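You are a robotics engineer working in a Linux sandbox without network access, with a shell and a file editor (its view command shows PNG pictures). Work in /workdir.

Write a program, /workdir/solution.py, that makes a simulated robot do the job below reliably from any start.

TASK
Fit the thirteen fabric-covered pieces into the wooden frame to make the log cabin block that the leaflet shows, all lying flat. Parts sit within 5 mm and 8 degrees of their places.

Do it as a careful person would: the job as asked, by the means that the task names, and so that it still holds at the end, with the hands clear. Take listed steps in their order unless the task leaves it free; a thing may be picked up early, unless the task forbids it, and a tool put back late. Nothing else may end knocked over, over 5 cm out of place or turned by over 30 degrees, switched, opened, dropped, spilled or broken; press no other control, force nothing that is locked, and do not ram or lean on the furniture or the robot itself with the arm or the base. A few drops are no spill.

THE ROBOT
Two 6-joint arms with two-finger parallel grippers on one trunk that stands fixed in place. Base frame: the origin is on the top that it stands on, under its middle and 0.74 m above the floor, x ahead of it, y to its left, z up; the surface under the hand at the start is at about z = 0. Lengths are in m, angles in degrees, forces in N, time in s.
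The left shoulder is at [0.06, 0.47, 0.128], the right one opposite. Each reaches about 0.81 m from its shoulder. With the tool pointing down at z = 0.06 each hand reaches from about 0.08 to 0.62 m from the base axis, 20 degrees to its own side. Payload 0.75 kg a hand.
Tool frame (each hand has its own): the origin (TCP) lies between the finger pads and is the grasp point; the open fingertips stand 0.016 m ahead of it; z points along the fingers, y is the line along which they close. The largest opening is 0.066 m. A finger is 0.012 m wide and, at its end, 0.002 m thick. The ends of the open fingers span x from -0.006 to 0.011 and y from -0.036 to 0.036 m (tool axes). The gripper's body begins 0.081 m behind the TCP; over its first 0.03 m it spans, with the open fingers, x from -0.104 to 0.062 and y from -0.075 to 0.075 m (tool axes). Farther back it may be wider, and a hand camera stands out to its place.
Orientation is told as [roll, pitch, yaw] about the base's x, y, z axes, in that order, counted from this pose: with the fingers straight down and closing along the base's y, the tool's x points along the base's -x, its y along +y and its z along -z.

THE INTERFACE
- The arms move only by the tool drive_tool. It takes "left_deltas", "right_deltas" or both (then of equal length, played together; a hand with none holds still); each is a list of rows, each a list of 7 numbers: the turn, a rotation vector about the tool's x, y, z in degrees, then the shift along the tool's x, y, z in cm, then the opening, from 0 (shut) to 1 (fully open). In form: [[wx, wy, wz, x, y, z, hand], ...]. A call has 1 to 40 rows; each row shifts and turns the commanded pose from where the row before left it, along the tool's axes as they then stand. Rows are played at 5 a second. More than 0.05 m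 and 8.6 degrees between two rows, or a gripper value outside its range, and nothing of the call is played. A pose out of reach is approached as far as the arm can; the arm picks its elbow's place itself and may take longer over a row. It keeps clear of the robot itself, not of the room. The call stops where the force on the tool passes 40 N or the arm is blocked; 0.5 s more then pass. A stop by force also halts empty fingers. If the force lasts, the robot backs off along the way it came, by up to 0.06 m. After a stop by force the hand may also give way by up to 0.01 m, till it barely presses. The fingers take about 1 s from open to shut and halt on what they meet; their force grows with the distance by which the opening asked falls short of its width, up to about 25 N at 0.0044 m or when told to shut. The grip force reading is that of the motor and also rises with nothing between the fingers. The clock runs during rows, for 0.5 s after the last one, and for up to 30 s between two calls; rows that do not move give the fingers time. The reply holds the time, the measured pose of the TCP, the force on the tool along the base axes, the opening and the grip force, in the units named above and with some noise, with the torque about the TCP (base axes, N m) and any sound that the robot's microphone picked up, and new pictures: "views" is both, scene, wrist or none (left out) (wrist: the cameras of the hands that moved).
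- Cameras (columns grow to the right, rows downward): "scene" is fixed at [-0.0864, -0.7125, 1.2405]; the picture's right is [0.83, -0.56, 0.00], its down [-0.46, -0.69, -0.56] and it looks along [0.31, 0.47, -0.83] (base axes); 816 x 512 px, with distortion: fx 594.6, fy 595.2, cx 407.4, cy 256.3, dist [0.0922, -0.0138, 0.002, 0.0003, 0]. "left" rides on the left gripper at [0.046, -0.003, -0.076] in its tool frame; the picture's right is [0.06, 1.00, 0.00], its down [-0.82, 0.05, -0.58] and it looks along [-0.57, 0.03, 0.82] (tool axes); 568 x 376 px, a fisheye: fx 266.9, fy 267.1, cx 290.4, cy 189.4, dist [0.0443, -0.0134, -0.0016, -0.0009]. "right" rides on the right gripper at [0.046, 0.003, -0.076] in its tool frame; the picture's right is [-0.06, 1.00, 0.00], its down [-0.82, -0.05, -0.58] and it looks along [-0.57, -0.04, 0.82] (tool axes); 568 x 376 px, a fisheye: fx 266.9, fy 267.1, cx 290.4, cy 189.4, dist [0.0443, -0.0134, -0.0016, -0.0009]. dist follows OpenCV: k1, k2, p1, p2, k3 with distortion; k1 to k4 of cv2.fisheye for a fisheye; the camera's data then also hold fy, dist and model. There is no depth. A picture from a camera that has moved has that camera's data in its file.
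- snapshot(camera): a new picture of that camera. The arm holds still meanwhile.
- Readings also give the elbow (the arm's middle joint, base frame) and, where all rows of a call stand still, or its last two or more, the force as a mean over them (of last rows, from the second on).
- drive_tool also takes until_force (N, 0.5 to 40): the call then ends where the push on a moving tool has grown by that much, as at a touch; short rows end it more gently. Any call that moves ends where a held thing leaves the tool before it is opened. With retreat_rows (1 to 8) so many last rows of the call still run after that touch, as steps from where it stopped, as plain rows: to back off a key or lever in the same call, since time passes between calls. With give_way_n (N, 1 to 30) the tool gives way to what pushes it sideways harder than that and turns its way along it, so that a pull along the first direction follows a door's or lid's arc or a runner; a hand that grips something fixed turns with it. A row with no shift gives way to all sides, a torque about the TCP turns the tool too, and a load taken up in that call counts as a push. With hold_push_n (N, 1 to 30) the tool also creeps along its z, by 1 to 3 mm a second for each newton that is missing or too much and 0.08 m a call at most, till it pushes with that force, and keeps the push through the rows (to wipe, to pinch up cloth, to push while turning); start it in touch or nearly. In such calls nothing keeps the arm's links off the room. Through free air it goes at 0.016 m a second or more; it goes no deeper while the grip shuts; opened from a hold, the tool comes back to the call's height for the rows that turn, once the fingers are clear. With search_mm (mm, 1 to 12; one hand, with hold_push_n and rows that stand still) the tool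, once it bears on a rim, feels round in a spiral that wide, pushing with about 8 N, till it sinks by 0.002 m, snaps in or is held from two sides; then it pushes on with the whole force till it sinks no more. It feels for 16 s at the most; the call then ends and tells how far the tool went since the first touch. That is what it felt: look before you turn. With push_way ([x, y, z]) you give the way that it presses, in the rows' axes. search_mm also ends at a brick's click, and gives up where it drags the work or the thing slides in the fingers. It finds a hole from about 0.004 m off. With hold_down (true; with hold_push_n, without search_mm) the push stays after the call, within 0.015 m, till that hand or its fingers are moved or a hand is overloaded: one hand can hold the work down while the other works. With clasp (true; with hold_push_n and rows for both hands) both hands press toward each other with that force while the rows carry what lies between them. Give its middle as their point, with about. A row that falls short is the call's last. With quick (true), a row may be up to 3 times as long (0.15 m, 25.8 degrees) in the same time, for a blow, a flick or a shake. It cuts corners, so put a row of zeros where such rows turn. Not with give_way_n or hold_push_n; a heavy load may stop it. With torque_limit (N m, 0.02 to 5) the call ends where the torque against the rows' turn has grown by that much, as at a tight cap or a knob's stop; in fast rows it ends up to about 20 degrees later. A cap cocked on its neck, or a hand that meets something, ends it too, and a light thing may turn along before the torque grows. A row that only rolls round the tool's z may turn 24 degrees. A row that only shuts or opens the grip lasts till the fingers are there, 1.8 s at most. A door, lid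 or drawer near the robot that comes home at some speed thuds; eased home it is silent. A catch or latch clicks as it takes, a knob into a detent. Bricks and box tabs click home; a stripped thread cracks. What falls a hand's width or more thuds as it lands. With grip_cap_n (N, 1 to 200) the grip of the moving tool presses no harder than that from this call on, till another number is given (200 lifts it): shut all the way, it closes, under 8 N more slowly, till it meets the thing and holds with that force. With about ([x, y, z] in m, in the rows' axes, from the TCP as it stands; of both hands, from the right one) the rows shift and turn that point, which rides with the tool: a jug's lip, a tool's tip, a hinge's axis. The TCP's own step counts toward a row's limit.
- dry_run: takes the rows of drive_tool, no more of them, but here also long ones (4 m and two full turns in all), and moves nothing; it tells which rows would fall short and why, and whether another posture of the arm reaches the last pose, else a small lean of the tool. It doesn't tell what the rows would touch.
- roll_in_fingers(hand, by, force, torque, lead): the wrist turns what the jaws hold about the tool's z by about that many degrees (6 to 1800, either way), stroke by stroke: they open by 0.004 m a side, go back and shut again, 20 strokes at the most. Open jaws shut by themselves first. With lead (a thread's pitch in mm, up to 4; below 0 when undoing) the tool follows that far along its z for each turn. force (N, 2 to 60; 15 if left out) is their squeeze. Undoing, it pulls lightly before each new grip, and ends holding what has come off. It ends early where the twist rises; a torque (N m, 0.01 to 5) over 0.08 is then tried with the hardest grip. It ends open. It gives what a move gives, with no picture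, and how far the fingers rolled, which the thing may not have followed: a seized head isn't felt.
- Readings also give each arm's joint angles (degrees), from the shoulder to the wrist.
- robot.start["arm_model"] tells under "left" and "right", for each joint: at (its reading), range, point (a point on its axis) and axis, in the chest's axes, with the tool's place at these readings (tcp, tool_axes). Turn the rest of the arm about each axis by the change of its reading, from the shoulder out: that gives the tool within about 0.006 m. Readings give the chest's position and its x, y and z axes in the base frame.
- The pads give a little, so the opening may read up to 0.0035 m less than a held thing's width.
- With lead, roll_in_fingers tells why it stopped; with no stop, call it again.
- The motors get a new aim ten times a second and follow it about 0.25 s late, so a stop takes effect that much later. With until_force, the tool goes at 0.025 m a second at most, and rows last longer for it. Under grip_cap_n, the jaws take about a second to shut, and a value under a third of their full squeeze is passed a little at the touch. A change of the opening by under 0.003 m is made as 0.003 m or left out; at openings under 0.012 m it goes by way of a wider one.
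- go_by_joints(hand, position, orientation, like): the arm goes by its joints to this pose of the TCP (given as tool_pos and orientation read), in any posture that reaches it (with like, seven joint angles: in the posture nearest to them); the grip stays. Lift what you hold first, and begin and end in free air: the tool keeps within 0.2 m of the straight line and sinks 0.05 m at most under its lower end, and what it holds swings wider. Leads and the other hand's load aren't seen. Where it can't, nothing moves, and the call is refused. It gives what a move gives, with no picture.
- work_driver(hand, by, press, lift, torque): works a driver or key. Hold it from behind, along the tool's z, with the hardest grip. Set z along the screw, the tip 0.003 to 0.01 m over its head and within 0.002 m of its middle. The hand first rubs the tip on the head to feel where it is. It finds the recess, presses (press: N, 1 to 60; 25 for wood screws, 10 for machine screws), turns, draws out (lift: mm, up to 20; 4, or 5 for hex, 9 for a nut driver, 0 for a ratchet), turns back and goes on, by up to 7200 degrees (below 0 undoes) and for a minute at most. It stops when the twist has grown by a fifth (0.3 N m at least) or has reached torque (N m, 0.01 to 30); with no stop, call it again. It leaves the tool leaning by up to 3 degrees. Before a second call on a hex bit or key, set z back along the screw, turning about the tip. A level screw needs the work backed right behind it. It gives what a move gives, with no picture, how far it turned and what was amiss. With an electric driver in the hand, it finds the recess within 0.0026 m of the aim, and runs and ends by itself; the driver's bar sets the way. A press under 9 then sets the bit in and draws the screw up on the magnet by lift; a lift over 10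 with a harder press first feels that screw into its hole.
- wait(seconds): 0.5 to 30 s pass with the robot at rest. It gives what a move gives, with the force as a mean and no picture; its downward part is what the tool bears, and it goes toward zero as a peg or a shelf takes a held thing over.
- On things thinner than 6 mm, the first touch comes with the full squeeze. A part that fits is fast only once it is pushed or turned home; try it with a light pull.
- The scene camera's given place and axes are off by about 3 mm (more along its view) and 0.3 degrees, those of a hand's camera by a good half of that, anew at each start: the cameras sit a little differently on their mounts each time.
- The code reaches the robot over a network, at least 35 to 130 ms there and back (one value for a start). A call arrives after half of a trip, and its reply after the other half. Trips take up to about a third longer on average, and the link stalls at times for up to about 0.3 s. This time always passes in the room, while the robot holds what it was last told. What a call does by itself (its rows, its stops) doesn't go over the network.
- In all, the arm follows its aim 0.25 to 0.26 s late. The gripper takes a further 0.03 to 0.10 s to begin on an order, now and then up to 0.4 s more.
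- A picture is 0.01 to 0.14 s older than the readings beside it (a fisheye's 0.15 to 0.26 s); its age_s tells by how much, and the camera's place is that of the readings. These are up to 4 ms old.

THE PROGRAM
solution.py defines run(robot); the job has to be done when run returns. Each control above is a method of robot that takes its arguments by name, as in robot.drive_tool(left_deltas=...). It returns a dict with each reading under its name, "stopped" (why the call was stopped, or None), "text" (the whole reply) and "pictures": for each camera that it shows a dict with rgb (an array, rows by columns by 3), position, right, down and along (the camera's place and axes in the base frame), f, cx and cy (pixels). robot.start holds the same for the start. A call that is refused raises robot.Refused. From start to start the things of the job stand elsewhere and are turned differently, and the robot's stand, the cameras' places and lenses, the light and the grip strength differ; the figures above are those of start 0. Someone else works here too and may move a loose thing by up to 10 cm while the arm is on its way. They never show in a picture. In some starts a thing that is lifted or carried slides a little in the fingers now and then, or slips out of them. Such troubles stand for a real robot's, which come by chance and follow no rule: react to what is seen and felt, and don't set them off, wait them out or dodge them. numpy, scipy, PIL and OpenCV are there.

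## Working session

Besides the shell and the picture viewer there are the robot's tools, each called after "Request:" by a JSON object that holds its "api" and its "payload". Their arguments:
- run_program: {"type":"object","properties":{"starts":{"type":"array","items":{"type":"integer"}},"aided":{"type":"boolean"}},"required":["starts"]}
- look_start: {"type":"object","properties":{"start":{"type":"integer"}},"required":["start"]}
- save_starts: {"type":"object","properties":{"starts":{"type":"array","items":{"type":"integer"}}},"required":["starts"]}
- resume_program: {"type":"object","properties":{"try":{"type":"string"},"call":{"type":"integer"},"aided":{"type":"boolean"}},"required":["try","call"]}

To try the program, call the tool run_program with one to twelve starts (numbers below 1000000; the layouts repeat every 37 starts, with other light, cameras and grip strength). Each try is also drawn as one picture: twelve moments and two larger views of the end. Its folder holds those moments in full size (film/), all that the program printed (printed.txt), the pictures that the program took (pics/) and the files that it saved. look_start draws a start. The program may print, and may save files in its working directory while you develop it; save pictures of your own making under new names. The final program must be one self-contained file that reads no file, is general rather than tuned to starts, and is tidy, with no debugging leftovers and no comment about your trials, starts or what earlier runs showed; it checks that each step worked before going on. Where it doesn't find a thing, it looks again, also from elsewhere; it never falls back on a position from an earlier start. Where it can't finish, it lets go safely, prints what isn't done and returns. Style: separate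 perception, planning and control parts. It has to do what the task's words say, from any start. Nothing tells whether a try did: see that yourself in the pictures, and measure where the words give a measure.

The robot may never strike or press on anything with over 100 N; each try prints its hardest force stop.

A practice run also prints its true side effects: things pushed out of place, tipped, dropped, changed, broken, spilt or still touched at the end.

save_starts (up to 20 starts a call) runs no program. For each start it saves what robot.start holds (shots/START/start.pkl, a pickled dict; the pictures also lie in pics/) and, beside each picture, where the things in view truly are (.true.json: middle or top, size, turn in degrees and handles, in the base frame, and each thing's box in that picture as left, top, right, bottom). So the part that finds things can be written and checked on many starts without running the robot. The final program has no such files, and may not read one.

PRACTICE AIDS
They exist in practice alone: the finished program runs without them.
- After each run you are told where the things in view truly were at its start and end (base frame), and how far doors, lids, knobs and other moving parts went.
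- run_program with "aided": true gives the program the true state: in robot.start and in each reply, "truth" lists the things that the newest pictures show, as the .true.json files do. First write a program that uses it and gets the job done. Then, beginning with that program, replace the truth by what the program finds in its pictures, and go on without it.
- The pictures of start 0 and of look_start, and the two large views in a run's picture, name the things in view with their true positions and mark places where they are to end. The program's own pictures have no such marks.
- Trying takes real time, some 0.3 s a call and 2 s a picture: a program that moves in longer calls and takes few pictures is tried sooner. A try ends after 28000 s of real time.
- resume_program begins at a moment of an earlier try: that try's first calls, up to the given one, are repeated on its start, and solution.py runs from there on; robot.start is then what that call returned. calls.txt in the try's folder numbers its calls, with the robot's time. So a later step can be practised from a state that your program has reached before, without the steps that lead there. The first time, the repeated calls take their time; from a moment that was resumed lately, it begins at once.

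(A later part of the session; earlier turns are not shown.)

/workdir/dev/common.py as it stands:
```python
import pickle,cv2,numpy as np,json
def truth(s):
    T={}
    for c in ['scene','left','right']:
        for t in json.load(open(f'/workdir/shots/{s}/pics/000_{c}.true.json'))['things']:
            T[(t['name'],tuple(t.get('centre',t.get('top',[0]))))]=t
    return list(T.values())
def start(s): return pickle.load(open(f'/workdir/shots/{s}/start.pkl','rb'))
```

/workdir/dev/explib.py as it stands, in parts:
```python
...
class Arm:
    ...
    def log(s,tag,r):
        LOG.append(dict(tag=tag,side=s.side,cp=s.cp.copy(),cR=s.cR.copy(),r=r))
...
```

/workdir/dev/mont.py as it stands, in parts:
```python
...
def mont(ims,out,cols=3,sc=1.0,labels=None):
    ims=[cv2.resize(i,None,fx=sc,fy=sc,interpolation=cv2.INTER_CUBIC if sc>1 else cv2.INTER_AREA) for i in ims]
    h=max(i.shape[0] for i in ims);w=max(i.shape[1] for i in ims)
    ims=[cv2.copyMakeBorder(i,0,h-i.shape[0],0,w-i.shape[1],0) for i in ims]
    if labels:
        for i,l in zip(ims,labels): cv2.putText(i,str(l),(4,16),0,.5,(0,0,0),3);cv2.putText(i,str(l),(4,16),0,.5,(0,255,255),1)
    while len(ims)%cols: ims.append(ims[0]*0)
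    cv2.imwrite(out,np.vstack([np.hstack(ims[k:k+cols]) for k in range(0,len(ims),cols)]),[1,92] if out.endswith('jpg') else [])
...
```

View /workdir/v/a.jpg

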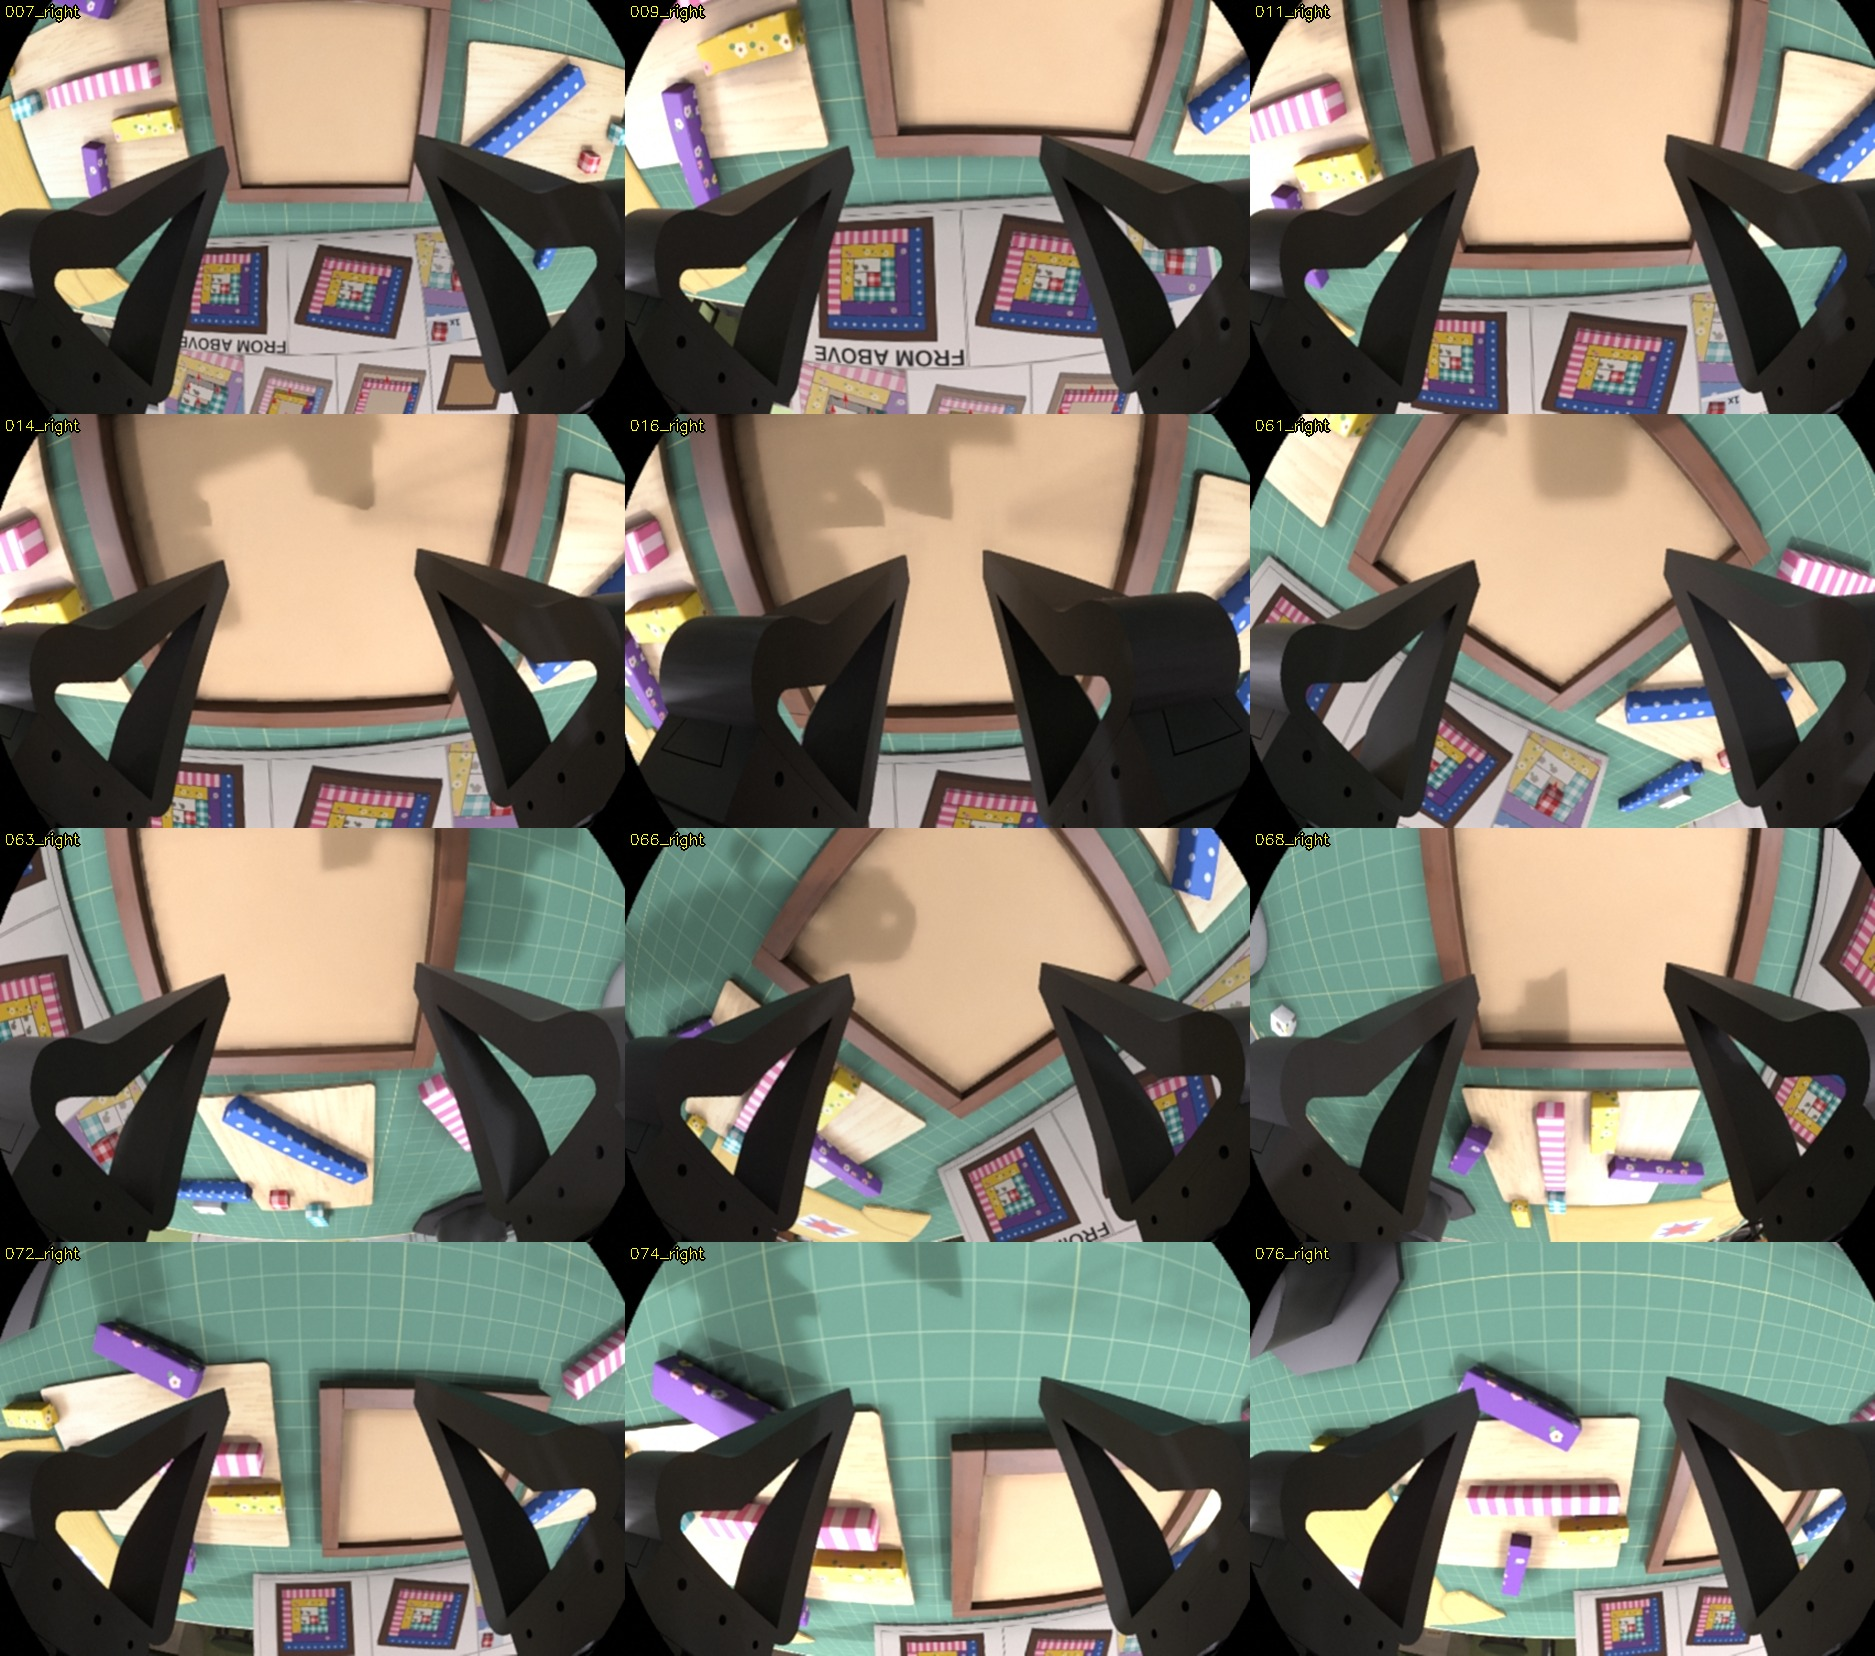

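```bash
cd /workdir; python3 -c "
import cv2,numpy as np
a=cv2.imread('runs/004_start0/pics/009_right.png')[190:320,160:290][::-1,::-1]
a=cv2.resize(a,None,fx=6,fy=6,interpolation=cv2.INTER_CUBIC)
b=cv2.imread('runs/004_start0/pics/012_scene.png')[60:320,260:520]
b=cv2.resize(b,None,fx=3,fy=3,interpolation=cv2.INTER_CUBIC)
cv2.imwrite('v/a.jpg',np.hstack([a,b]),[1,92])
"
```

```text
(no output)
```

View /workdir/v/a.jpg

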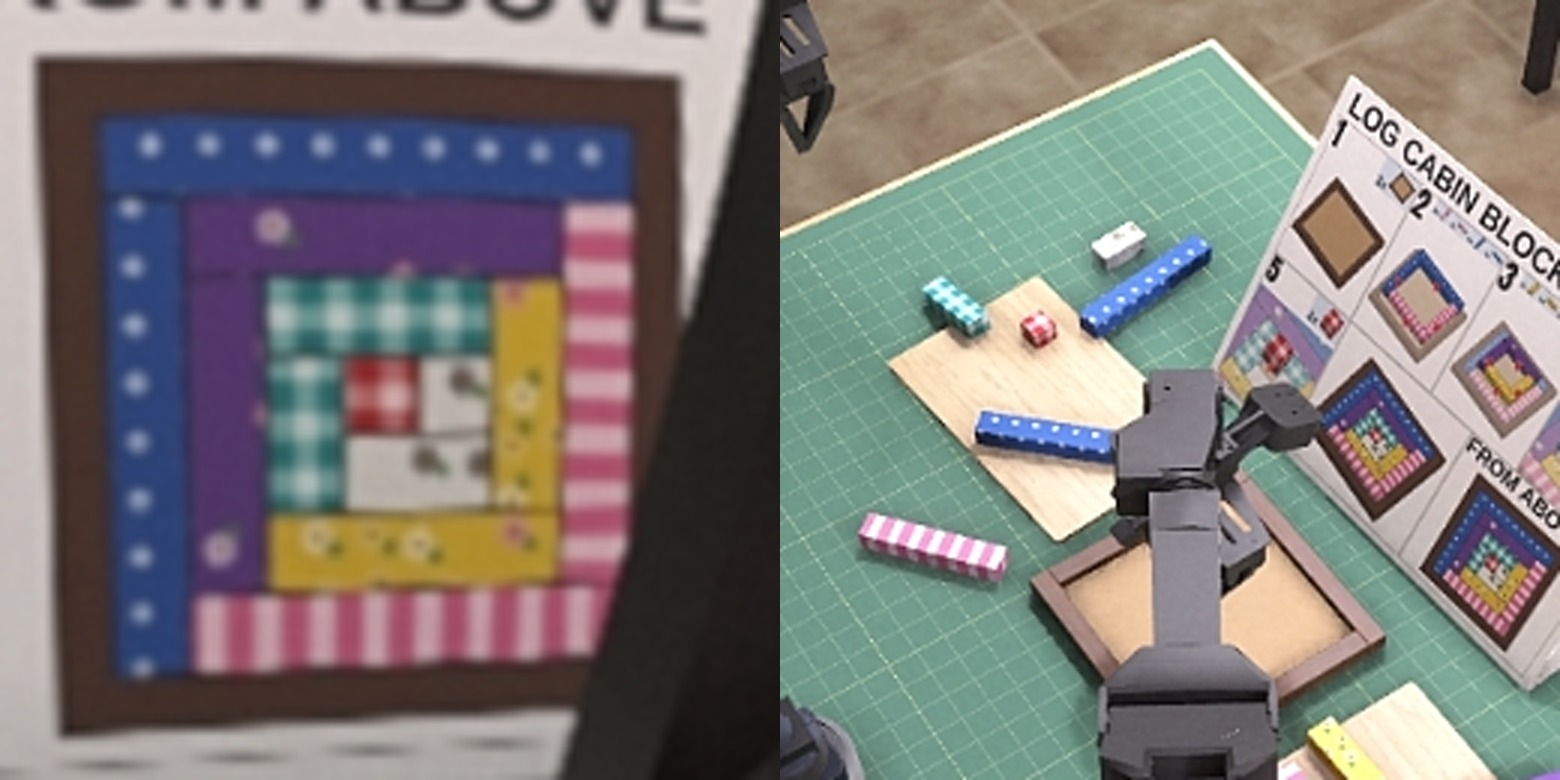

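```bash
cd /workdir
cat > dev/cam.py <<'E'
import numpy as np,cv2,json
from scipy.spatial.transform import Rotation as Rot
class Cam:
    def __init__(s,d,img=None):
        s.p=np.array(d['position'],float);R=np.column_stack([d['right'],d['down'],d['along']])
        s.R=Rot.from_matrix(R).as_matrix()
        s.f=np.array([d['f'],d.get('fy',d['f'])]);s.c=np.array([d['cx'],d['cy']]);s.k=np.array(d['dist']);s.fish=d['model']=='fisheye'
        s.img=d['rgb'] if img is None else img
    def moved(s,x):
        import copy;c=copy.copy(s);c.p=s.p+x[:3];c.R=Rot.from_rotvec(x[3:]).as_matrix()@s.R;return c
    def project(s,P):
        Q=(np.asarray(P)-s.p)@s.R;k=s.k
        if s.fish:
            r=np.hypot(Q[...,0],Q[...,1])+1e-12;t=np.arctan2(r,Q[...,2]);t=np.minimum(t,1.5);t2=t*t
            return Q[...,:2]*(t*(1+t2*(k[0]+t2*(k[1]+t2*(k[2]+t2*k[3]))))/r)[...,None]*s.f+s.c
        x=Q[...,0]/Q[...,2];y=Q[...,1]/Q[...,2];r2=x*x+y*y;g=1+r2*(k[0]+r2*(k[1]+r2*k[4]))
        return np.stack([x*g+2*k[2]*x*y+k[3]*(r2+2*x*x),y*g+k[2]*(r2+2*y*y)+2*k[3]*x*y],-1)*s.f+s.c
    def rays(s,uv):
        m=(np.asarray(uv,float)-s.c)/s.f;k=s.k
        if s.fish:
            d=np.linalg.norm(m,axis=-1)+1e-12;t=d.copy()
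            for _ in range(8): t2=t*t;t=d/(1+t2*(k[0]+t2*(k[1]+t2*(k[2]+t2*k[3]))))
            v=np.concatenate([m*(np.sin(t)/d)[...,None],np.cos(t)[...,None]],-1)
        else:
            u=cv2.undistortPoints(m.reshape(-1,1,2),np.eye(3),k).reshape(m.shape)
            v=np.concatenate([u,np.ones(m.shape[:-1]+(1,))],-1);v/=np.linalg.norm(v,axis=-1,keepdims=True)
        return v@s.R.T
    def hit(s,uv,z=0):
        v=s.rays(uv);return s.p+v*((z-s.p[2])/v[...,2])[...,None]
    def ortho(s,x0,x1,y0,y1,z=0,res=.001):
        X,Y=np.meshgrid(np.arange(x1,x0,-res),np.arange(y1,y0,-res),indexing='ij')
        uv=s.project(np.stack([X,Y,X*0+z],-1)).astype(np.float32)
        return cv2.remap(s.img,uv[...,0],uv[...,1],cv2.INTER_LINEAR)
def load(f):
    return Cam(json.load(open(f[:-4]+'.json')),cv2.imread(f)[:,:,::-1].copy())
E
python3 -c "
import sys; sys.path.insert(0,'dev')
from common import *; from cam import *; from mont import mont
ims=[Cam(start(s)['pictures']['scene']).ortho(-.2,.85,-.8,.85,0,.0018)[:,:,::-1].copy() for s in [0,5,25,33]]
mont(ims,'v/a.jpg',2,1)
"
```

```text
(no output)
```

View /workdir/v/a.jpg

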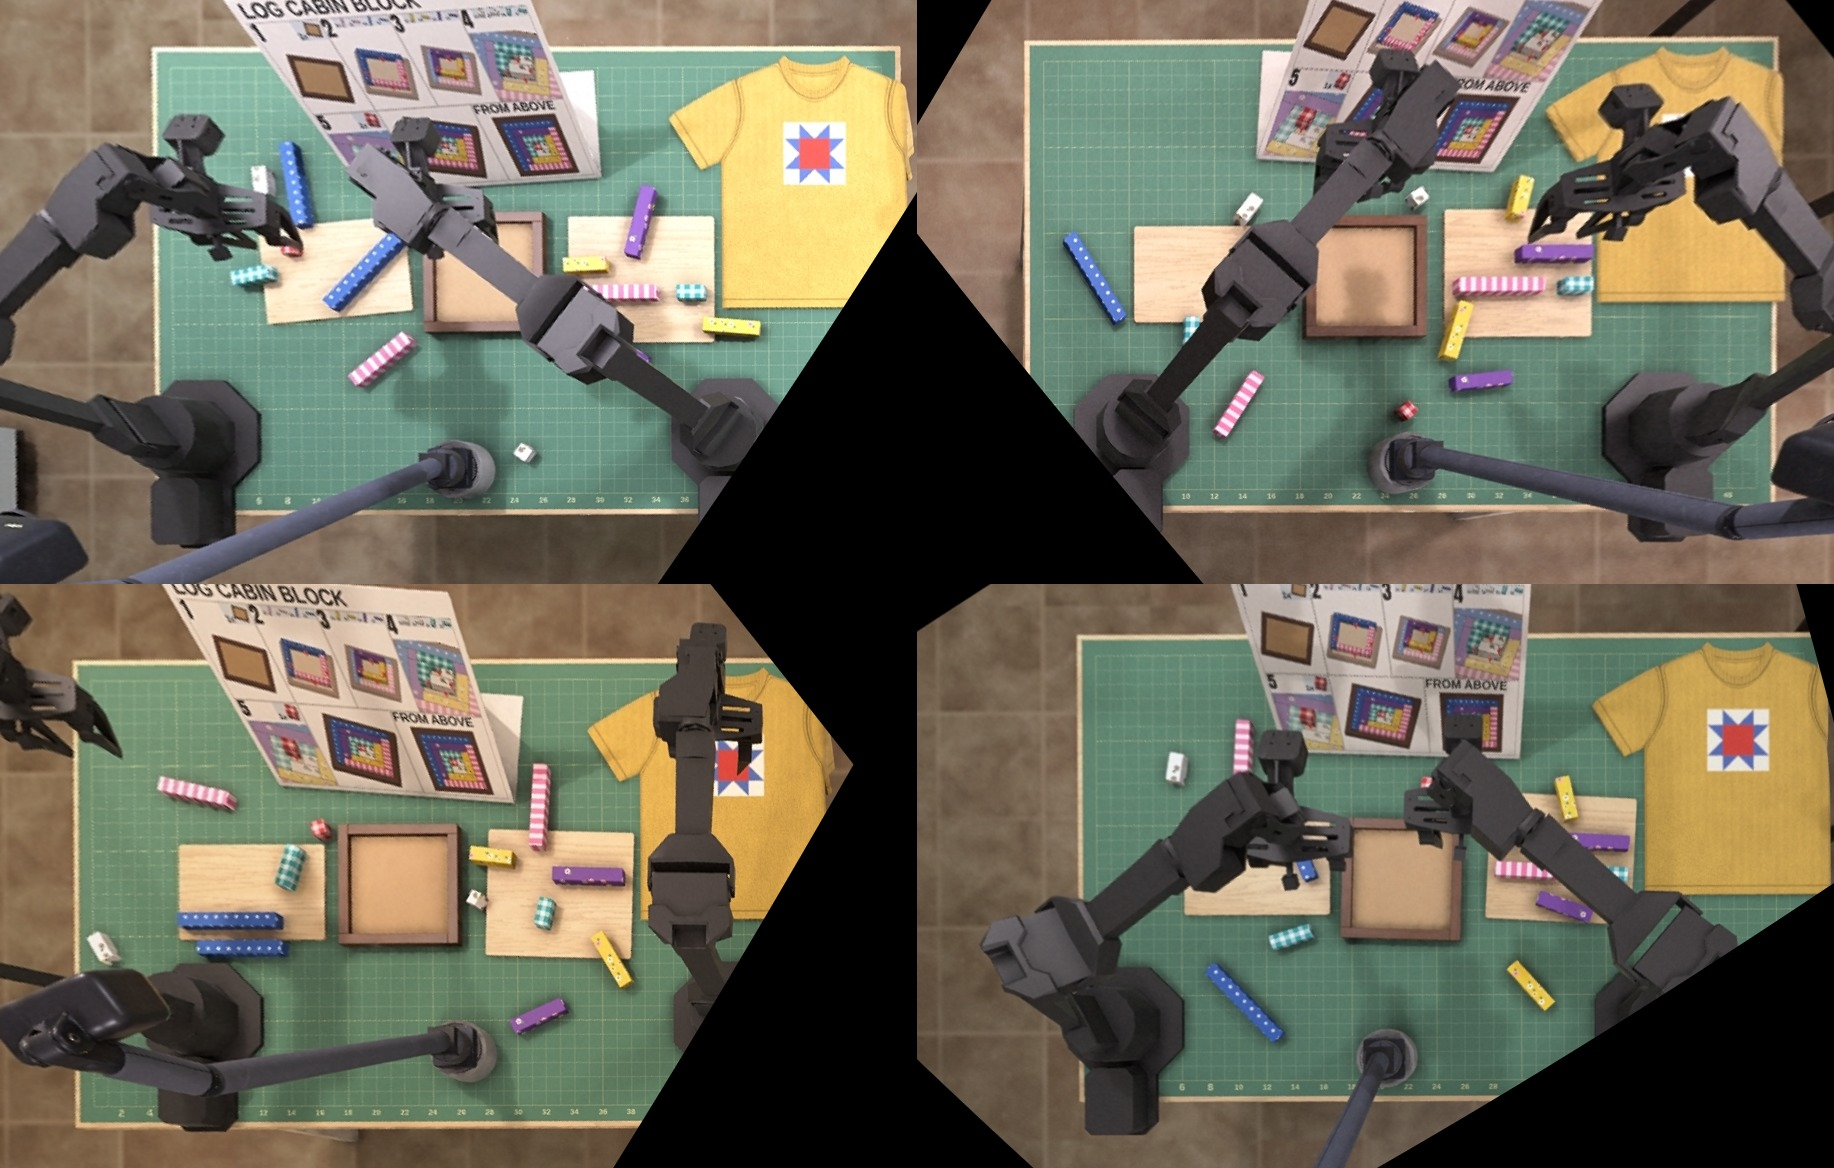

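```bash
cd /workdir; cat > dev/grid.py <<'E'
from cam import *
PITCH=.0254
def ridge_points(img):
    f=img.astype(np.float32)+4
    sm=cv2.medianBlur(img,7).astype(np.float32)+4
    mat=(sm[...,1]>1.12*sm[...,0])&(sm[...,1]>1.04*sm[...,2])&(sm[...,1]>40)
    mat=cv2.erode(mat.astype(np.uint8),np.ones((5,5),np.uint8))>0
    g=cv2.GaussianBlur(np.log(f[...,0]+f[...,1]),(0,0),1.2)
    gx=cv2.Sobel(g,5,1,0,ksize=3)/8;gy=cv2.Sobel(g,5,0,1,ksize=3)/8
    xx=cv2.Sobel(g,5,2,0,ksize=3)/4;yy=cv2.Sobel(g,5,0,2,ksize=3)/4;xy=cv2.Sobel(g,5,1,1,ksize=3)/4
    root=np.hypot((xx-yy)/2,xy);low=(xx+yy)/2-root;high=low+2*root
    a=.5*np.arctan2(-2*xy,yy-xx);nx,ny=np.cos(a),np.sin(a)
    t=-(gx*nx+gy*ny)/np.minimum(low,-1e-6)
    ok=mat&(low<-.004)&(np.abs(high)<-.4*low)&(np.abs(t*nx)<=.5)&(np.abs(t*ny)<=.5)
    ok[:4]=ok[-4:]=False;ok[:,:4]=ok[:,-4:]=False
    v,u=np.nonzero(ok)
    # direction from neighbours
    w=(ok*(-low)).astype(np.float32)
    c=cv2.GaussianBlur(w*np.cos(2*a),(0,0),2);s=cv2.GaussianBlur(w*np.sin(2*a),(0,0),2)
    b=.5*np.arctan2(s,c)[ok]
    return np.c_[u+(t*nx)[ok],v+(t*ny)[ok]],np.c_[-np.sin(b),np.cos(b)],-low[ok]
def grid_pose(cam,verbose=False,pitch=PITCH):
    uv,d,w=ridge_points(cam.img)
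    a=cam.rays(uv);b=cam.rays(uv+d*.5)
    k=a[:,2]<-.45;a,b,uv,w=a[k],b[k],uv[k],w[k]
    if len(a)<100: return None
    n=np.cross(a,b);n/=np.linalg.norm(n,axis=1,keepdims=True)
    R=np.eye(3)
    for sc in [.12,.08,.05,.035,.025,.02,.02]:
        m=n@R.T;fam=(np.abs(m[:,1])<np.abs(m[:,0])).astype(int)  # 0: runs along x
        e=np.eye(3)[fam];r=(m*e).sum(1);J=np.cross(m,e);ww=1/(1+(r/sc)**2)**2
        x=-np.linalg.solve((J*ww[:,None]).T@J+np.eye(3)*.05,(J*ww[:,None]).T@r);R=Rot.from_rotvec(x).as_matrix()@R
    k=np.abs(r)<.12;a=a[k]@R.T;fam=fam[k];uv=uv[k];ax=1-fam
    idx=np.arange(len(a))
    best=None
    for dx in np.radians([0,-.5,.5,-1,1]):
      for dy in np.radians([0,-.5,.5,-1,1]):
        D=Rot.from_rotvec([dx,dy,0]).as_matrix();v=a[::3]@D.T
        s=(v[:,:2]/-v[:,2:])[np.arange(len(v)),ax[::3]]
        hs=cam.p[2]+np.arange(-.025,.025,.001)
        ph=np.exp(2j*np.pi/pitch*hs[:,None]*s[None]);z=np.stack([ph[:,ax[::3]==i].sum(1) for i in (0,1)],1)
        sc=np.abs(z).sum(1);j=sc.argmax()
        if best is None or sc[j]>best[0]: best=(sc[j],hs[j],-np.angle(z[j])/2/np.pi*pitch,D)
    _,h,off,D=best;R=D@R;a=a@D.T   # off: camera xy modulo pitch
    p=np.r_[off,h]
    for sc in [3,2,1.2,.8,.6,.5,.5,.5]:
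        t=-p[2]/a[:,2];q=(p+a*t[:,None])[idx,ax];line=np.round(q/pitch)*pitch
        # plane normal
        N=np.zeros((len(a),3));N[idx,ax]=p[2];N[:,2]=line-p[ax];ln=np.linalg.norm(N,axis=1);N/=ln[:,None]
        r=(N*a).sum(1)*cam.f[0]
        J=np.c_[N/t[:,None],np.cross(a,N)]*cam.f[0]
        ww=1/(1+(r/sc)**2)**2
        H=(J*ww[:,None]).T@J;x=-np.linalg.solve(H+np.eye(6)*1e-3,(J*ww[:,None]).T@r)
        p=p+x[:3];D=Rot.from_rotvec(x[3:]).as_matrix();a=a@D.T;R=D@R
    inl=np.abs(r)<.8
    return dict(p=p,rot=Rot.from_matrix(R).as_rotvec(),n=int(inl.sum()),frac=inl.mean(),rms=np.sqrt(np.mean(r[inl]**2)),H=H,uv=uv,inl=inl)
if __name__=='__main__':
    import sys,time
    np.set_printoptions(suppress=True,linewidth=200)
    for f in sys.argv[1:]:
        c=load(f);t=time.time();g=grid_pose(c)
        if g is None: print(f,None);continue
        e=g['p']-c.p;e[:2]=e[:2]%PITCH
        print(f[-22:],np.round(c.p*1000),'d',np.round(e*1000,1),'rot',np.round(np.degrees(g['rot']),2),g['n'],'%.2f %.2f'%(g['frac'],g['rms']),'sd',np.round(np.sqrt(np.diag(np.linalg.inv(g['H'])))*np.r_[[1000]*3,[57]*3],2),'%.2fs'%(time.time()-t))
E
cd dev; python3 grid.py ../runs/004_start0/pics/*.png ../shots/{1,2,3,4,5,6}/pics/*.png
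```

```text
art0/pics/000_left.png [274. 146. 313.] d [12.6  6.4  0.6] rot [-0.14 -0.97 -0.14] 2606 0.95 0.27 sd [0.22 0.24 0.17 0.03 0.03 0.02] 0.08s
rt0/pics/000_right.png [ 282. -124.  289.] d [17.7  6.2 -2.2] rot [0.49 0.3  2.82] 1052 0.92 0.27 sd [0.36 0.3  0.24 0.05 0.07 0.02] 0.05s
rt0/pics/000_scene.png [ -86. -712. 1240.] d [ 13.7   6.7 -26.7] rot [ 5.23 -1.5   1.4 ] 1583 0.32 0.44 sd [1.58 0.91 1.53 0.05 0.07 0.03] 0.14s
rt0/pics/004_right.png [ 282. -124.  289.] d [18.2  6.3 -1.9] rot [0.44 0.36 2.82] 1029 0.90 0.32 sd [0.33 0.27 0.2  0.04 0.06 0.02] 0.04s
rt0/pics/007_right.png [283. -39. 277.] d [18.   3.2 -1.4] rot [0.16 0.36 3.03] 991 0.91 0.28 sd [0.37 0.38 0.2  0.06 0.07 0.03] 0.04s
rt0/pics/009_right.png [342. -94. 191.] d [16.2  8.6  2.4] rot [-0.15  1.05  2.75] 891 0.91 0.29 sd [0.43 0.21 0.25 0.04 0.12 0.03] 0.04s
rt0/pics/011_right.png [283. -40. 177.] d [20.   3.8 -1.4] rot [ 0.28 -0.03  2.59] 667 0.89 0.28 sd [0.23 0.26 0.19 0.04 0.06 0.03] 0.04s
rt0/pics/012_scene.png [ -86. -712. 1240.] d [ 16.5  23.7 -43.4] rot [ 6.92 -1.39  1.39] 1617 0.32 0.45 sd [1.37 0.83 1.4  0.04 0.06 0.03] 0.14s
rt0/pics/014_right.png [285. -36. 133.] d [18.4  4.9  0.3] rot [0.3  0.21 2.52] 331 0.85 0.25 sd [0.23 0.32 0.24 0.08 0.08 0.03] 0.03s
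rt0/pics/016_right.png [285. -36. 131.] d [18.9  5.5 -2.2] rot [0.3  0.24 2.51] 259 0.78 0.25 sd [0.22 0.41 0.24 0.1  0.08 0.03] 0.03s
rt0/pics/061_right.png [294. -70. 187.] d [20.   7.8 -2.1] rot [0.45 0.49 2.15] 1956 0.97 0.30 sd [0.16 0.13 0.06 0.03 0.03 0.02] 0.06s
rt0/pics/063_right.png [327. -85. 188.] d [19.4  9.7 -2.5] rot [0.46 0.59 2.26] 2156 0.95 0.31 sd [0.17 0.12 0.07 0.03 0.03 0.02] 0.06s
rt0/pics/066_right.png [299.  -4. 189.] d [16.3  3.9 -1.4] rot [0.21 0.6  3.69] 2222 0.95 0.29 sd [0.14 0.12 0.07 0.03 0.03 0.02] 0.06s
rt0/pics/068_right.png [332.   8. 189.] d [14.9  5.1 -1.5] rot [0.45 0.73 3.16] 1972 0.96 0.29 sd [0.18 0.18 0.08 0.05 0.03 0.02] 0.06s
rt0/pics/072_right.png [ 154. -145.  224.] d [21.1  8.7 -2. ] rot [0.21 0.55 2.6 ] 3973 0.97 0.32 sd [0.13 0.11 0.06 0.02 0.03 0.01] 0.09s
rt0/pics/074_right.png [ 154. -146.  142.] d [18.4  5.   1.9] rot [-0.    0.33  2.32] 3503 0.92 0.39 sd [0.12 0.07 0.05 0.02 0.04 0.01] 0.08s
rt0/pics/076_right.png [ 104. -246.  226.] d [19.3  8.9 -4.3] rot [0.23 0.38 2.58] 4642 0.96 0.29 sd [0.15 0.09 0.07 0.02 0.04 0.01] 0.10s
rt0/pics/078_right.png [ 248. -347.  225.] d [15.8  7.4 -1.4] rot [0.66 0.14 2.55] 1759 0.90 0.31 sd [0.15 0.22 0.08 0.03 0.03 0.02] 0.06s
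rt0/pics/081_right.png [ 250. -347.  322.] d [18.9  6.9 -5. ] rot [0.75 0.12 2.83] 2054 0.93 0.27 sd [0.2  0.26 0.11 0.03 0.03 0.01] 0.06s
rt0/pics/083_right.png [ 400. -347.  325.] d [15.   5.7 -0.8] rot [ 0.75 -0.    2.88] 2058 0.96 0.31 sd [0.42 0.45 0.35 0.07 0.07 0.03] 0.06s
rt0/pics/084_scene.png [ -86. -712. 1240.] d [  2.2  11.8 -42.9] rot [ 6.32 -2.01  1.32] 1701 0.32 0.45 sd [1.33 0.83 1.36 0.04 0.06 0.03] 0.14s
ts/1/pics/000_left.png [256. 179. 329.] d [22.6 16.3  1.7] rot [ 0.13  2.09 -0.23] 2875 0.95 0.29 sd [0.21 0.21 0.13 0.03 0.03 0.02] 0.08s
s/1/pics/000_right.png [ 330. -177.  289.] d [17.2  7.   1.6] rot [-0.14  1.66 -2.34] 1958 0.92 0.30 sd [0.29 0.19 0.21 0.03 0.05 0.02] 0.06s
s/1/pics/000_scene.png [-158.  674. 1185.] d [13.2  8.4  3.3] rot [-0.17  0.09  0.12] 8525 0.96 0.22 sd [0.47 0.35 0.37 0.02 0.02 0.01] 0.19s
ts/2/pics/000_left.png [314. 210. 289.] d [10.6 14.7  1.1] rot [-0.67 -1.78  0.57] 1851 0.48 0.39 sd [0.35 0.34 0.34 0.05 0.07 0.03] 0.09s
s/2/pics/000_right.png [ 283. -122.  289.] d [14.4 11.7  0.4] rot [ 0.08 -0.3   1.43] 1252 0.89 0.29 sd [0.31 0.28 0.18 0.03 0.05 0.02] 0.05s
s/2/pics/000_scene.png [-287. -573.  661.] d [15.2 10.7 -3.4] rot [ 0.19 -0.01  0.13] 5131 0.95 0.26 sd [0.24 0.26 0.36 0.02 0.02 0.01] 0.14s
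ts/3/pics/000_left.png [263. 170. 340.] d [22.7 11.1  0.7] rot [3.13 0.17 2.06] 2481 0.93 0.28 sd [0.29 0.26 0.25 0.04 0.04 0.02] 0.07s
s/3/pics/000_right.png [ 274. -147.  346.] d [10.5 10.6  2.6] rot [2.8  0.23 3.52] 1377 0.89 0.31 sd [0.31 0.32 0.18 0.04 0.04 0.02] 0.05s
s/3/pics/000_scene.png [-395.  673. 1210.] d [14.7  8.2 -3.2] rot [ 0.11  0.08 -0.03] 6879 0.94 0.23 sd [0.46 0.48 0.45 0.02 0.02 0.01] 0.18s
ts/4/pics/000_left.png [284. 120. 288.] d [21.3  2.5  9.2] rot [-0.74  3.28  0.2 ] 1380 0.51 0.40 sd [0.31 0.27 0.24 0.04 0.05 0.02] 0.07s
s/4/pics/000_right.png [ 323. -190.  290.] d [16.8  8.6  0.9] rot [ 2.03  0.53 -0.42] 1335 0.91 0.30 sd [0.27 0.25 0.2  0.04 0.05 0.02] 0.05s
s/4/pics/000_scene.png [ -432. -1112.  1206.] d [ 18.5   6.  -22.8] rot [4.85 0.25 1.69] 1296 0.43 0.45 sd [1.26 0.97 2.15 0.05 0.06 0.03] 0.10s
ts/5/pics/000_left.png [322. 194. 288.] d [13.5 11.4 -0.5] rot [ 1.88 -0.89 -3.18] 2414 0.94 0.30 sd [0.26 0.22 0.25 0.03 0.05 0.02] 0.06s
s/5/pics/000_right.png [231. -70. 345.] d [23.  22.3 11. ] rot [1.39 1.37 4.34] 1517 0.59 0.36 sd [0.38 0.3  0.21 0.04 0.06 0.02] 0.07s
s/5/pics/000_scene.png [-224.  704. 1229.] d [13.4  7.2 -4.8] rot [ 0.27  0.33 -0.09] 6418 0.85 0.33 sd [0.86 0.52 0.52 0.02 0.04 0.01] 0.18s
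ts/6/pics/000_left.png [270. 273. 393.] d [15.6  8.5 -6.9] rot [4.11 0.17 2.46] 632 0.22 0.43 sd [0.77 0.78 0.4  0.08 0.1  0.05] 0.07s
s/6/pics/000_right.png [302. -46. 287.] d [10.3 16.8 -4.9] rot [ 1.64 -1.69  0.63] 1309 0.90 0.31 sd [0.63 0.23 0.31 0.03 0.13 0.03] 0.05s
s/6/pics/000_scene.png [-222. -430.  756.] d [16.8 13.5 -0.2] rot [-0.37 -0.25 -0.09] 6387 0.89 0.28 sd [0.22 0.2  0.27 0.01 0.02 0.01] 0.17s
```

```bash
cd /workdir/dev; python3 -c "
from grid import *; from mont import mont
np.set_printoptions(suppress=True,linewidth=200,precision=2)
ims=[]
for n in ['007','011','061','063','066','068','072','074']:
    c=load(f'../runs/004_start0/pics/{n}_right.png');g=grid_pose(c)
    p=g['p'].copy();off=np.array([.0165,.0065]);p[:2]-=off;p[:2]+=np.round((c.p[:2]-p[:2])/PITCH)*PITCH
    c=c.moved(np.r_[p-c.p,g['rot']])
    res=.0001
    out=[]
    for nm,(x0,x1,y0,y1) in dict(far=(.42,.47,-.06,-.02),near=(.23,.28,-.06,-.02),left=(.33,.37,.03,.08),right=(.33,.37,-.16,-.11)).items():
        o=c.ortho(x0,x1,y0,y1,.02,res).astype(float)
        pr=o.mean(1) if nm in('far','near') else o.mean(0)
        top=x1 if nm in('far','near') else y1
        d=np.linalg.norm(np.gradient(cv2.GaussianBlur(pr[:,None],(0,0),2)[:,0],axis=0),axis=1)
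        pk=[i for i in range(6,len(d)-6) if d[i]==d[i-6:i+7].max() and d[i]>.6]
        out.append(nm+' '+' '.join('%.1f(%.0f)'%((top-i*res)*1000,d[i]) for i in pk))
    print(n,np.round(c.p*1000),*out,sep='\n   ')
"
```

```text
007
   [285. -42. 276.]
   far 453.6(1) 436.4(6) 431.0(5) 427.5(4)
   near 272.7(1) 268.0(1) 265.5(1) 260.8(19)
   left 66.7(4) 49.8(6) 46.1(5)
   right -110.6(1) -116.0(1) -122.7(5) -125.8(4) -143.5(2) -149.0(1) -151.4(1)
011
   [286. -43. 175.]
   far 453.3(2) 436.4(6) 427.2(8) 425.0(4) 420.8(1)
   near 273.3(36)
   left 78.2(1) 66.3(2) 49.4(4) 43.8(3) 41.3(2)
   right -116.6(1) -120.4(1) -125.7(4) -143.1(2) -144.8(1)
061
   [298. -68. 185.]
   far 453.8(1) 436.3(4) 428.7(4) 425.8(3) 422.1(1)
   near 265.8(1) 263.3(7) 260.9(2) 259.7(1) 243.8(3) 240.8(2)
   left 78.4(1) 76.0(1) 66.4(2) 49.2(6) 42.7(6)
   right -119.4(1) -122.4(7) -125.9(6) -143.3(3) -148.0(1) -149.7(2)
063
   [330. -81. 186.]
   far 454.0(2) 436.8(8) 430.6(5) 427.9(7)
   near 269.8(1) 265.2(9) 261.5(5) 259.9(1) 243.9(2)
   left 76.9(1) 66.5(2) 49.2(5) 41.9(6) 38.6(2)
   right 
066
   [299.  -6. 187.]
   far 453.5(1) 436.3(4) 428.8(5) 421.7(1)
   near 266.2(1) 263.5(5) 261.2(3) 259.8(1) 244.0(3) 241.4(2)
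   left 66.5(5) 49.9(7) 46.3(4) 43.6(6)
   right -111.8(1) -114.6(1) -119.2(6) -125.7(5) -143.3(3)
068
   [331.   6. 187.]
   far 454.0(2) 436.8(7) 430.7(5) 428.4(7)
   near 269.6(1) 265.3(8) 261.6(4) 259.8(1) 243.9(3)
   left 
   right -111.2(1) -113.9(1) -118.7(7) -125.8(6) -142.9(3)
072
   [ 159. -143.  222.]
   far 453.6(1) 436.2(4) 423.7(4)
   near 236.3(1) 231.4(1)
   left 49.2(2)
   right -117.6(1) -126.2(2) -144.1(3) -152.0(2) -156.8(1) -158.6(1)
074
   [ 155. -148.  144.]
   far 469.4(3) 461.3(1) 455.4(1) 436.4(3)
   near 277.3(1) 276.2(1) 275.2(1) 274.0(1) 272.1(1) 270.8(1) 270.0(1) 260.6(1)
   left 75.7(4) 70.5(1) 66.7(2) 61.7(1) 60.6(1) 57.6(1) 56.4(1) 49.2(2)
   right -114.8(1) -119.7(1) -126.1(3) -144.6(4) -147.1(1) -151.8(3) -156.7(2) -158.6(1)
```

```bash
cd /workdir/dev; cat > dims.py <<'E'
from grid import *; from mont import mont
from scipy.optimize import least_squares
np.set_printoptions(suppress=True,linewidth=200,precision=2)
def truecam(f,off=np.array([.0165,.0065])):
    c=load(f);g=grid_pose(c)
    p=g['p'].copy();p[:2]-=off;p[:2]+=np.round((c.p[:2]-p[:2])/PITCH)*PITCH
    return c.moved(np.r_[p-c.p,g['rot']])
def measure(c,A,B,rng=2.5,n=12):
    t=(np.arange(n*6)+.5)/(n*6)*.9+.05;P=A+t[:,None]*(B-A);uv=c.project(P);d=c.project(P+(B-A)*.001)-uv;d/=np.linalg.norm(d,axis=1,keepdims=True);N=np.c_[-d[:,1],d[:,0]]
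    o=np.arange(-rng-1,rng+1.01,.25);S=(uv[:,None]+o[None,:,None]*N[:,None]).astype(np.float32)
    im=cv2.remap(c.img.astype(np.float32),S[...,0],S[...,1],cv2.INTER_CUBIC)
    dark=cv2.dilate((c.img.max(2)<60).astype(np.uint8),np.ones((5,5),np.uint8));dark[:100]=0
    bad=cv2.remap(dark,uv[:,None,0].astype(np.float32),uv[:,None,1].astype(np.float32),cv2.INTER_NEAREST,borderValue=1)[:,0].reshape(n,6).any(1)
    g=np.linalg.norm(im[:,4:]-im[:,:-4],axis=2).reshape(n,6,-1).mean(1);oo=o[2:-2];out=[]
    for i in range(n):
        j=g[i].argmax()
        if bad[i] or j<2 or j>len(oo)-3 or g[i,j]<10: continue
        a,b,e=g[i,j-2],g[i,j],g[i,j+2];x=oo[j]+.5*.5*(a-e)/(a-2*b+e)
        out.append(uv[6*i+3]+x*N[6*i+3])
    return np.array(out).reshape(-1,2)
def dist(c,A,B,uv):
    n=np.cross(A-c.p,B-c.p);n/=np.linalg.norm(n);return c.rays(uv)@n*267
def sq(cx,cy,yaw,hx,hy,z):
    u=np.array([np.cos(yaw),np.sin(yaw),0]);v=np.array([-u[1],u[0],0])
    C=[np.array([cx,cy,z])+i*hx*u+j*hy*v for i,j in[(1,1),(1,-1),(-1,-1),(-1,1)]];return [(C[i],C[(i+1)%4]) for i in range(4)]
if __name__=='__main__':
  cams=[truecam(f'../runs/004_start0/pics/{n}_right.png') for n in ['000','007','009','011','014','061','063','066','068','072','074','076']]
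  def model(x): return sq(*x[:3],x[3],x[3],x[5])+sq(*x[:3],x[4],x[4],x[5])+sq(*x[:3],x[4],x[4],x[6])+sq(*x[:3],x[3],x[3],x[7])
  x=np.array([.349,-.0383,0,.1055,.0882,.019,.005,0])
  for it in range(3):
    obs=[]
    for c in cams:
        for k,(A,B) in enumerate(model(x)):
            mid=(A+B)/2;out=mid[:2]-x[:2];out/=np.linalg.norm(out);side=(c.p[:2]-mid[:2])@out
            if 8<=k<12 and side>-.04 or k>=12 and side<.04: continue
            uv=measure(c,A,B,2)
            if len(uv): obs.append((c,k,uv))
    f=lambda x:np.concatenate([dist(c,*model(x)[k],uv) for c,k,uv in obs])
    r=least_squares(f,x,loss='cauchy',f_scale=.3,x_scale=.001);x=r.x;print(x*1000,np.median(np.abs(r.fun)),len(r.fun))
  for k in range(16):
    v=[dist(c,*model(x)[k],uv) for c,kk,uv in obs if kk==k]
    if v: print(k,np.array([np.median(a) for a in v]))
  a=cv2.imread('../runs/004_start0/pics/074_right.png');b=cv2.imread('../runs/004_start0/pics/009_right.png')
  mont([a[90:230,10:210],a[160:300,280:480],b[0:140,20:220]],'../v/a.jpg',3,3)
E
python3 dims.py
```

```text
[348.97 -38.22   4.55 105.35  87.92  19.35   7.05   1.97] 0.22804695092176142 643
[349.   -38.2    4.83 105.36  87.86  19.37   9.61   1.88] 0.17063060205894817 669
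[349.01 -38.2    4.85 105.35  87.86  19.37   9.66   1.87] 0.16632571688282702 624
0 [ 0.16 -0.07  0.23  0.2   0.2   0.01 -0.05  0.19 -0.2   0.1  -0.74 -0.26]
1 [-0.06  0.02 -0.14  0.26  1.25  0.09 -0.18 -0.07 -0.46 -1.18 -0.03]
2 [-0.24 -0.13 -0.06  0.05 -0.06]
3 [ 0.2   0.17 -0.16  0.36  0.07  0.19  0.05  0.44 -0.22 -0.3 ]
4 [-0.33 -0.51 -0.35]
5 [ 0.68  0.15 -0.16  0.    0.19 -0.06  0.   -0.04  0.04  0.15  0.13]
6 [ 0.69 -0.42  0.06 -0.25  0.23  0.03  0.05]
7 [ 0.02 -0.36 -0.25 -0.08 -0.34 -0.04  0.14 -0.7  -0.08 -0.07]
8 [-0.35]
9 [ 0.1   1.45  0.24 -0.2   0.04]
10 [-0.    0.09]
11 [ 0.01 -0.   -0.27  0.15 -0.05 -0.02  0.02  0.12 -0.33 -0.39]
13 [-0.01]
```

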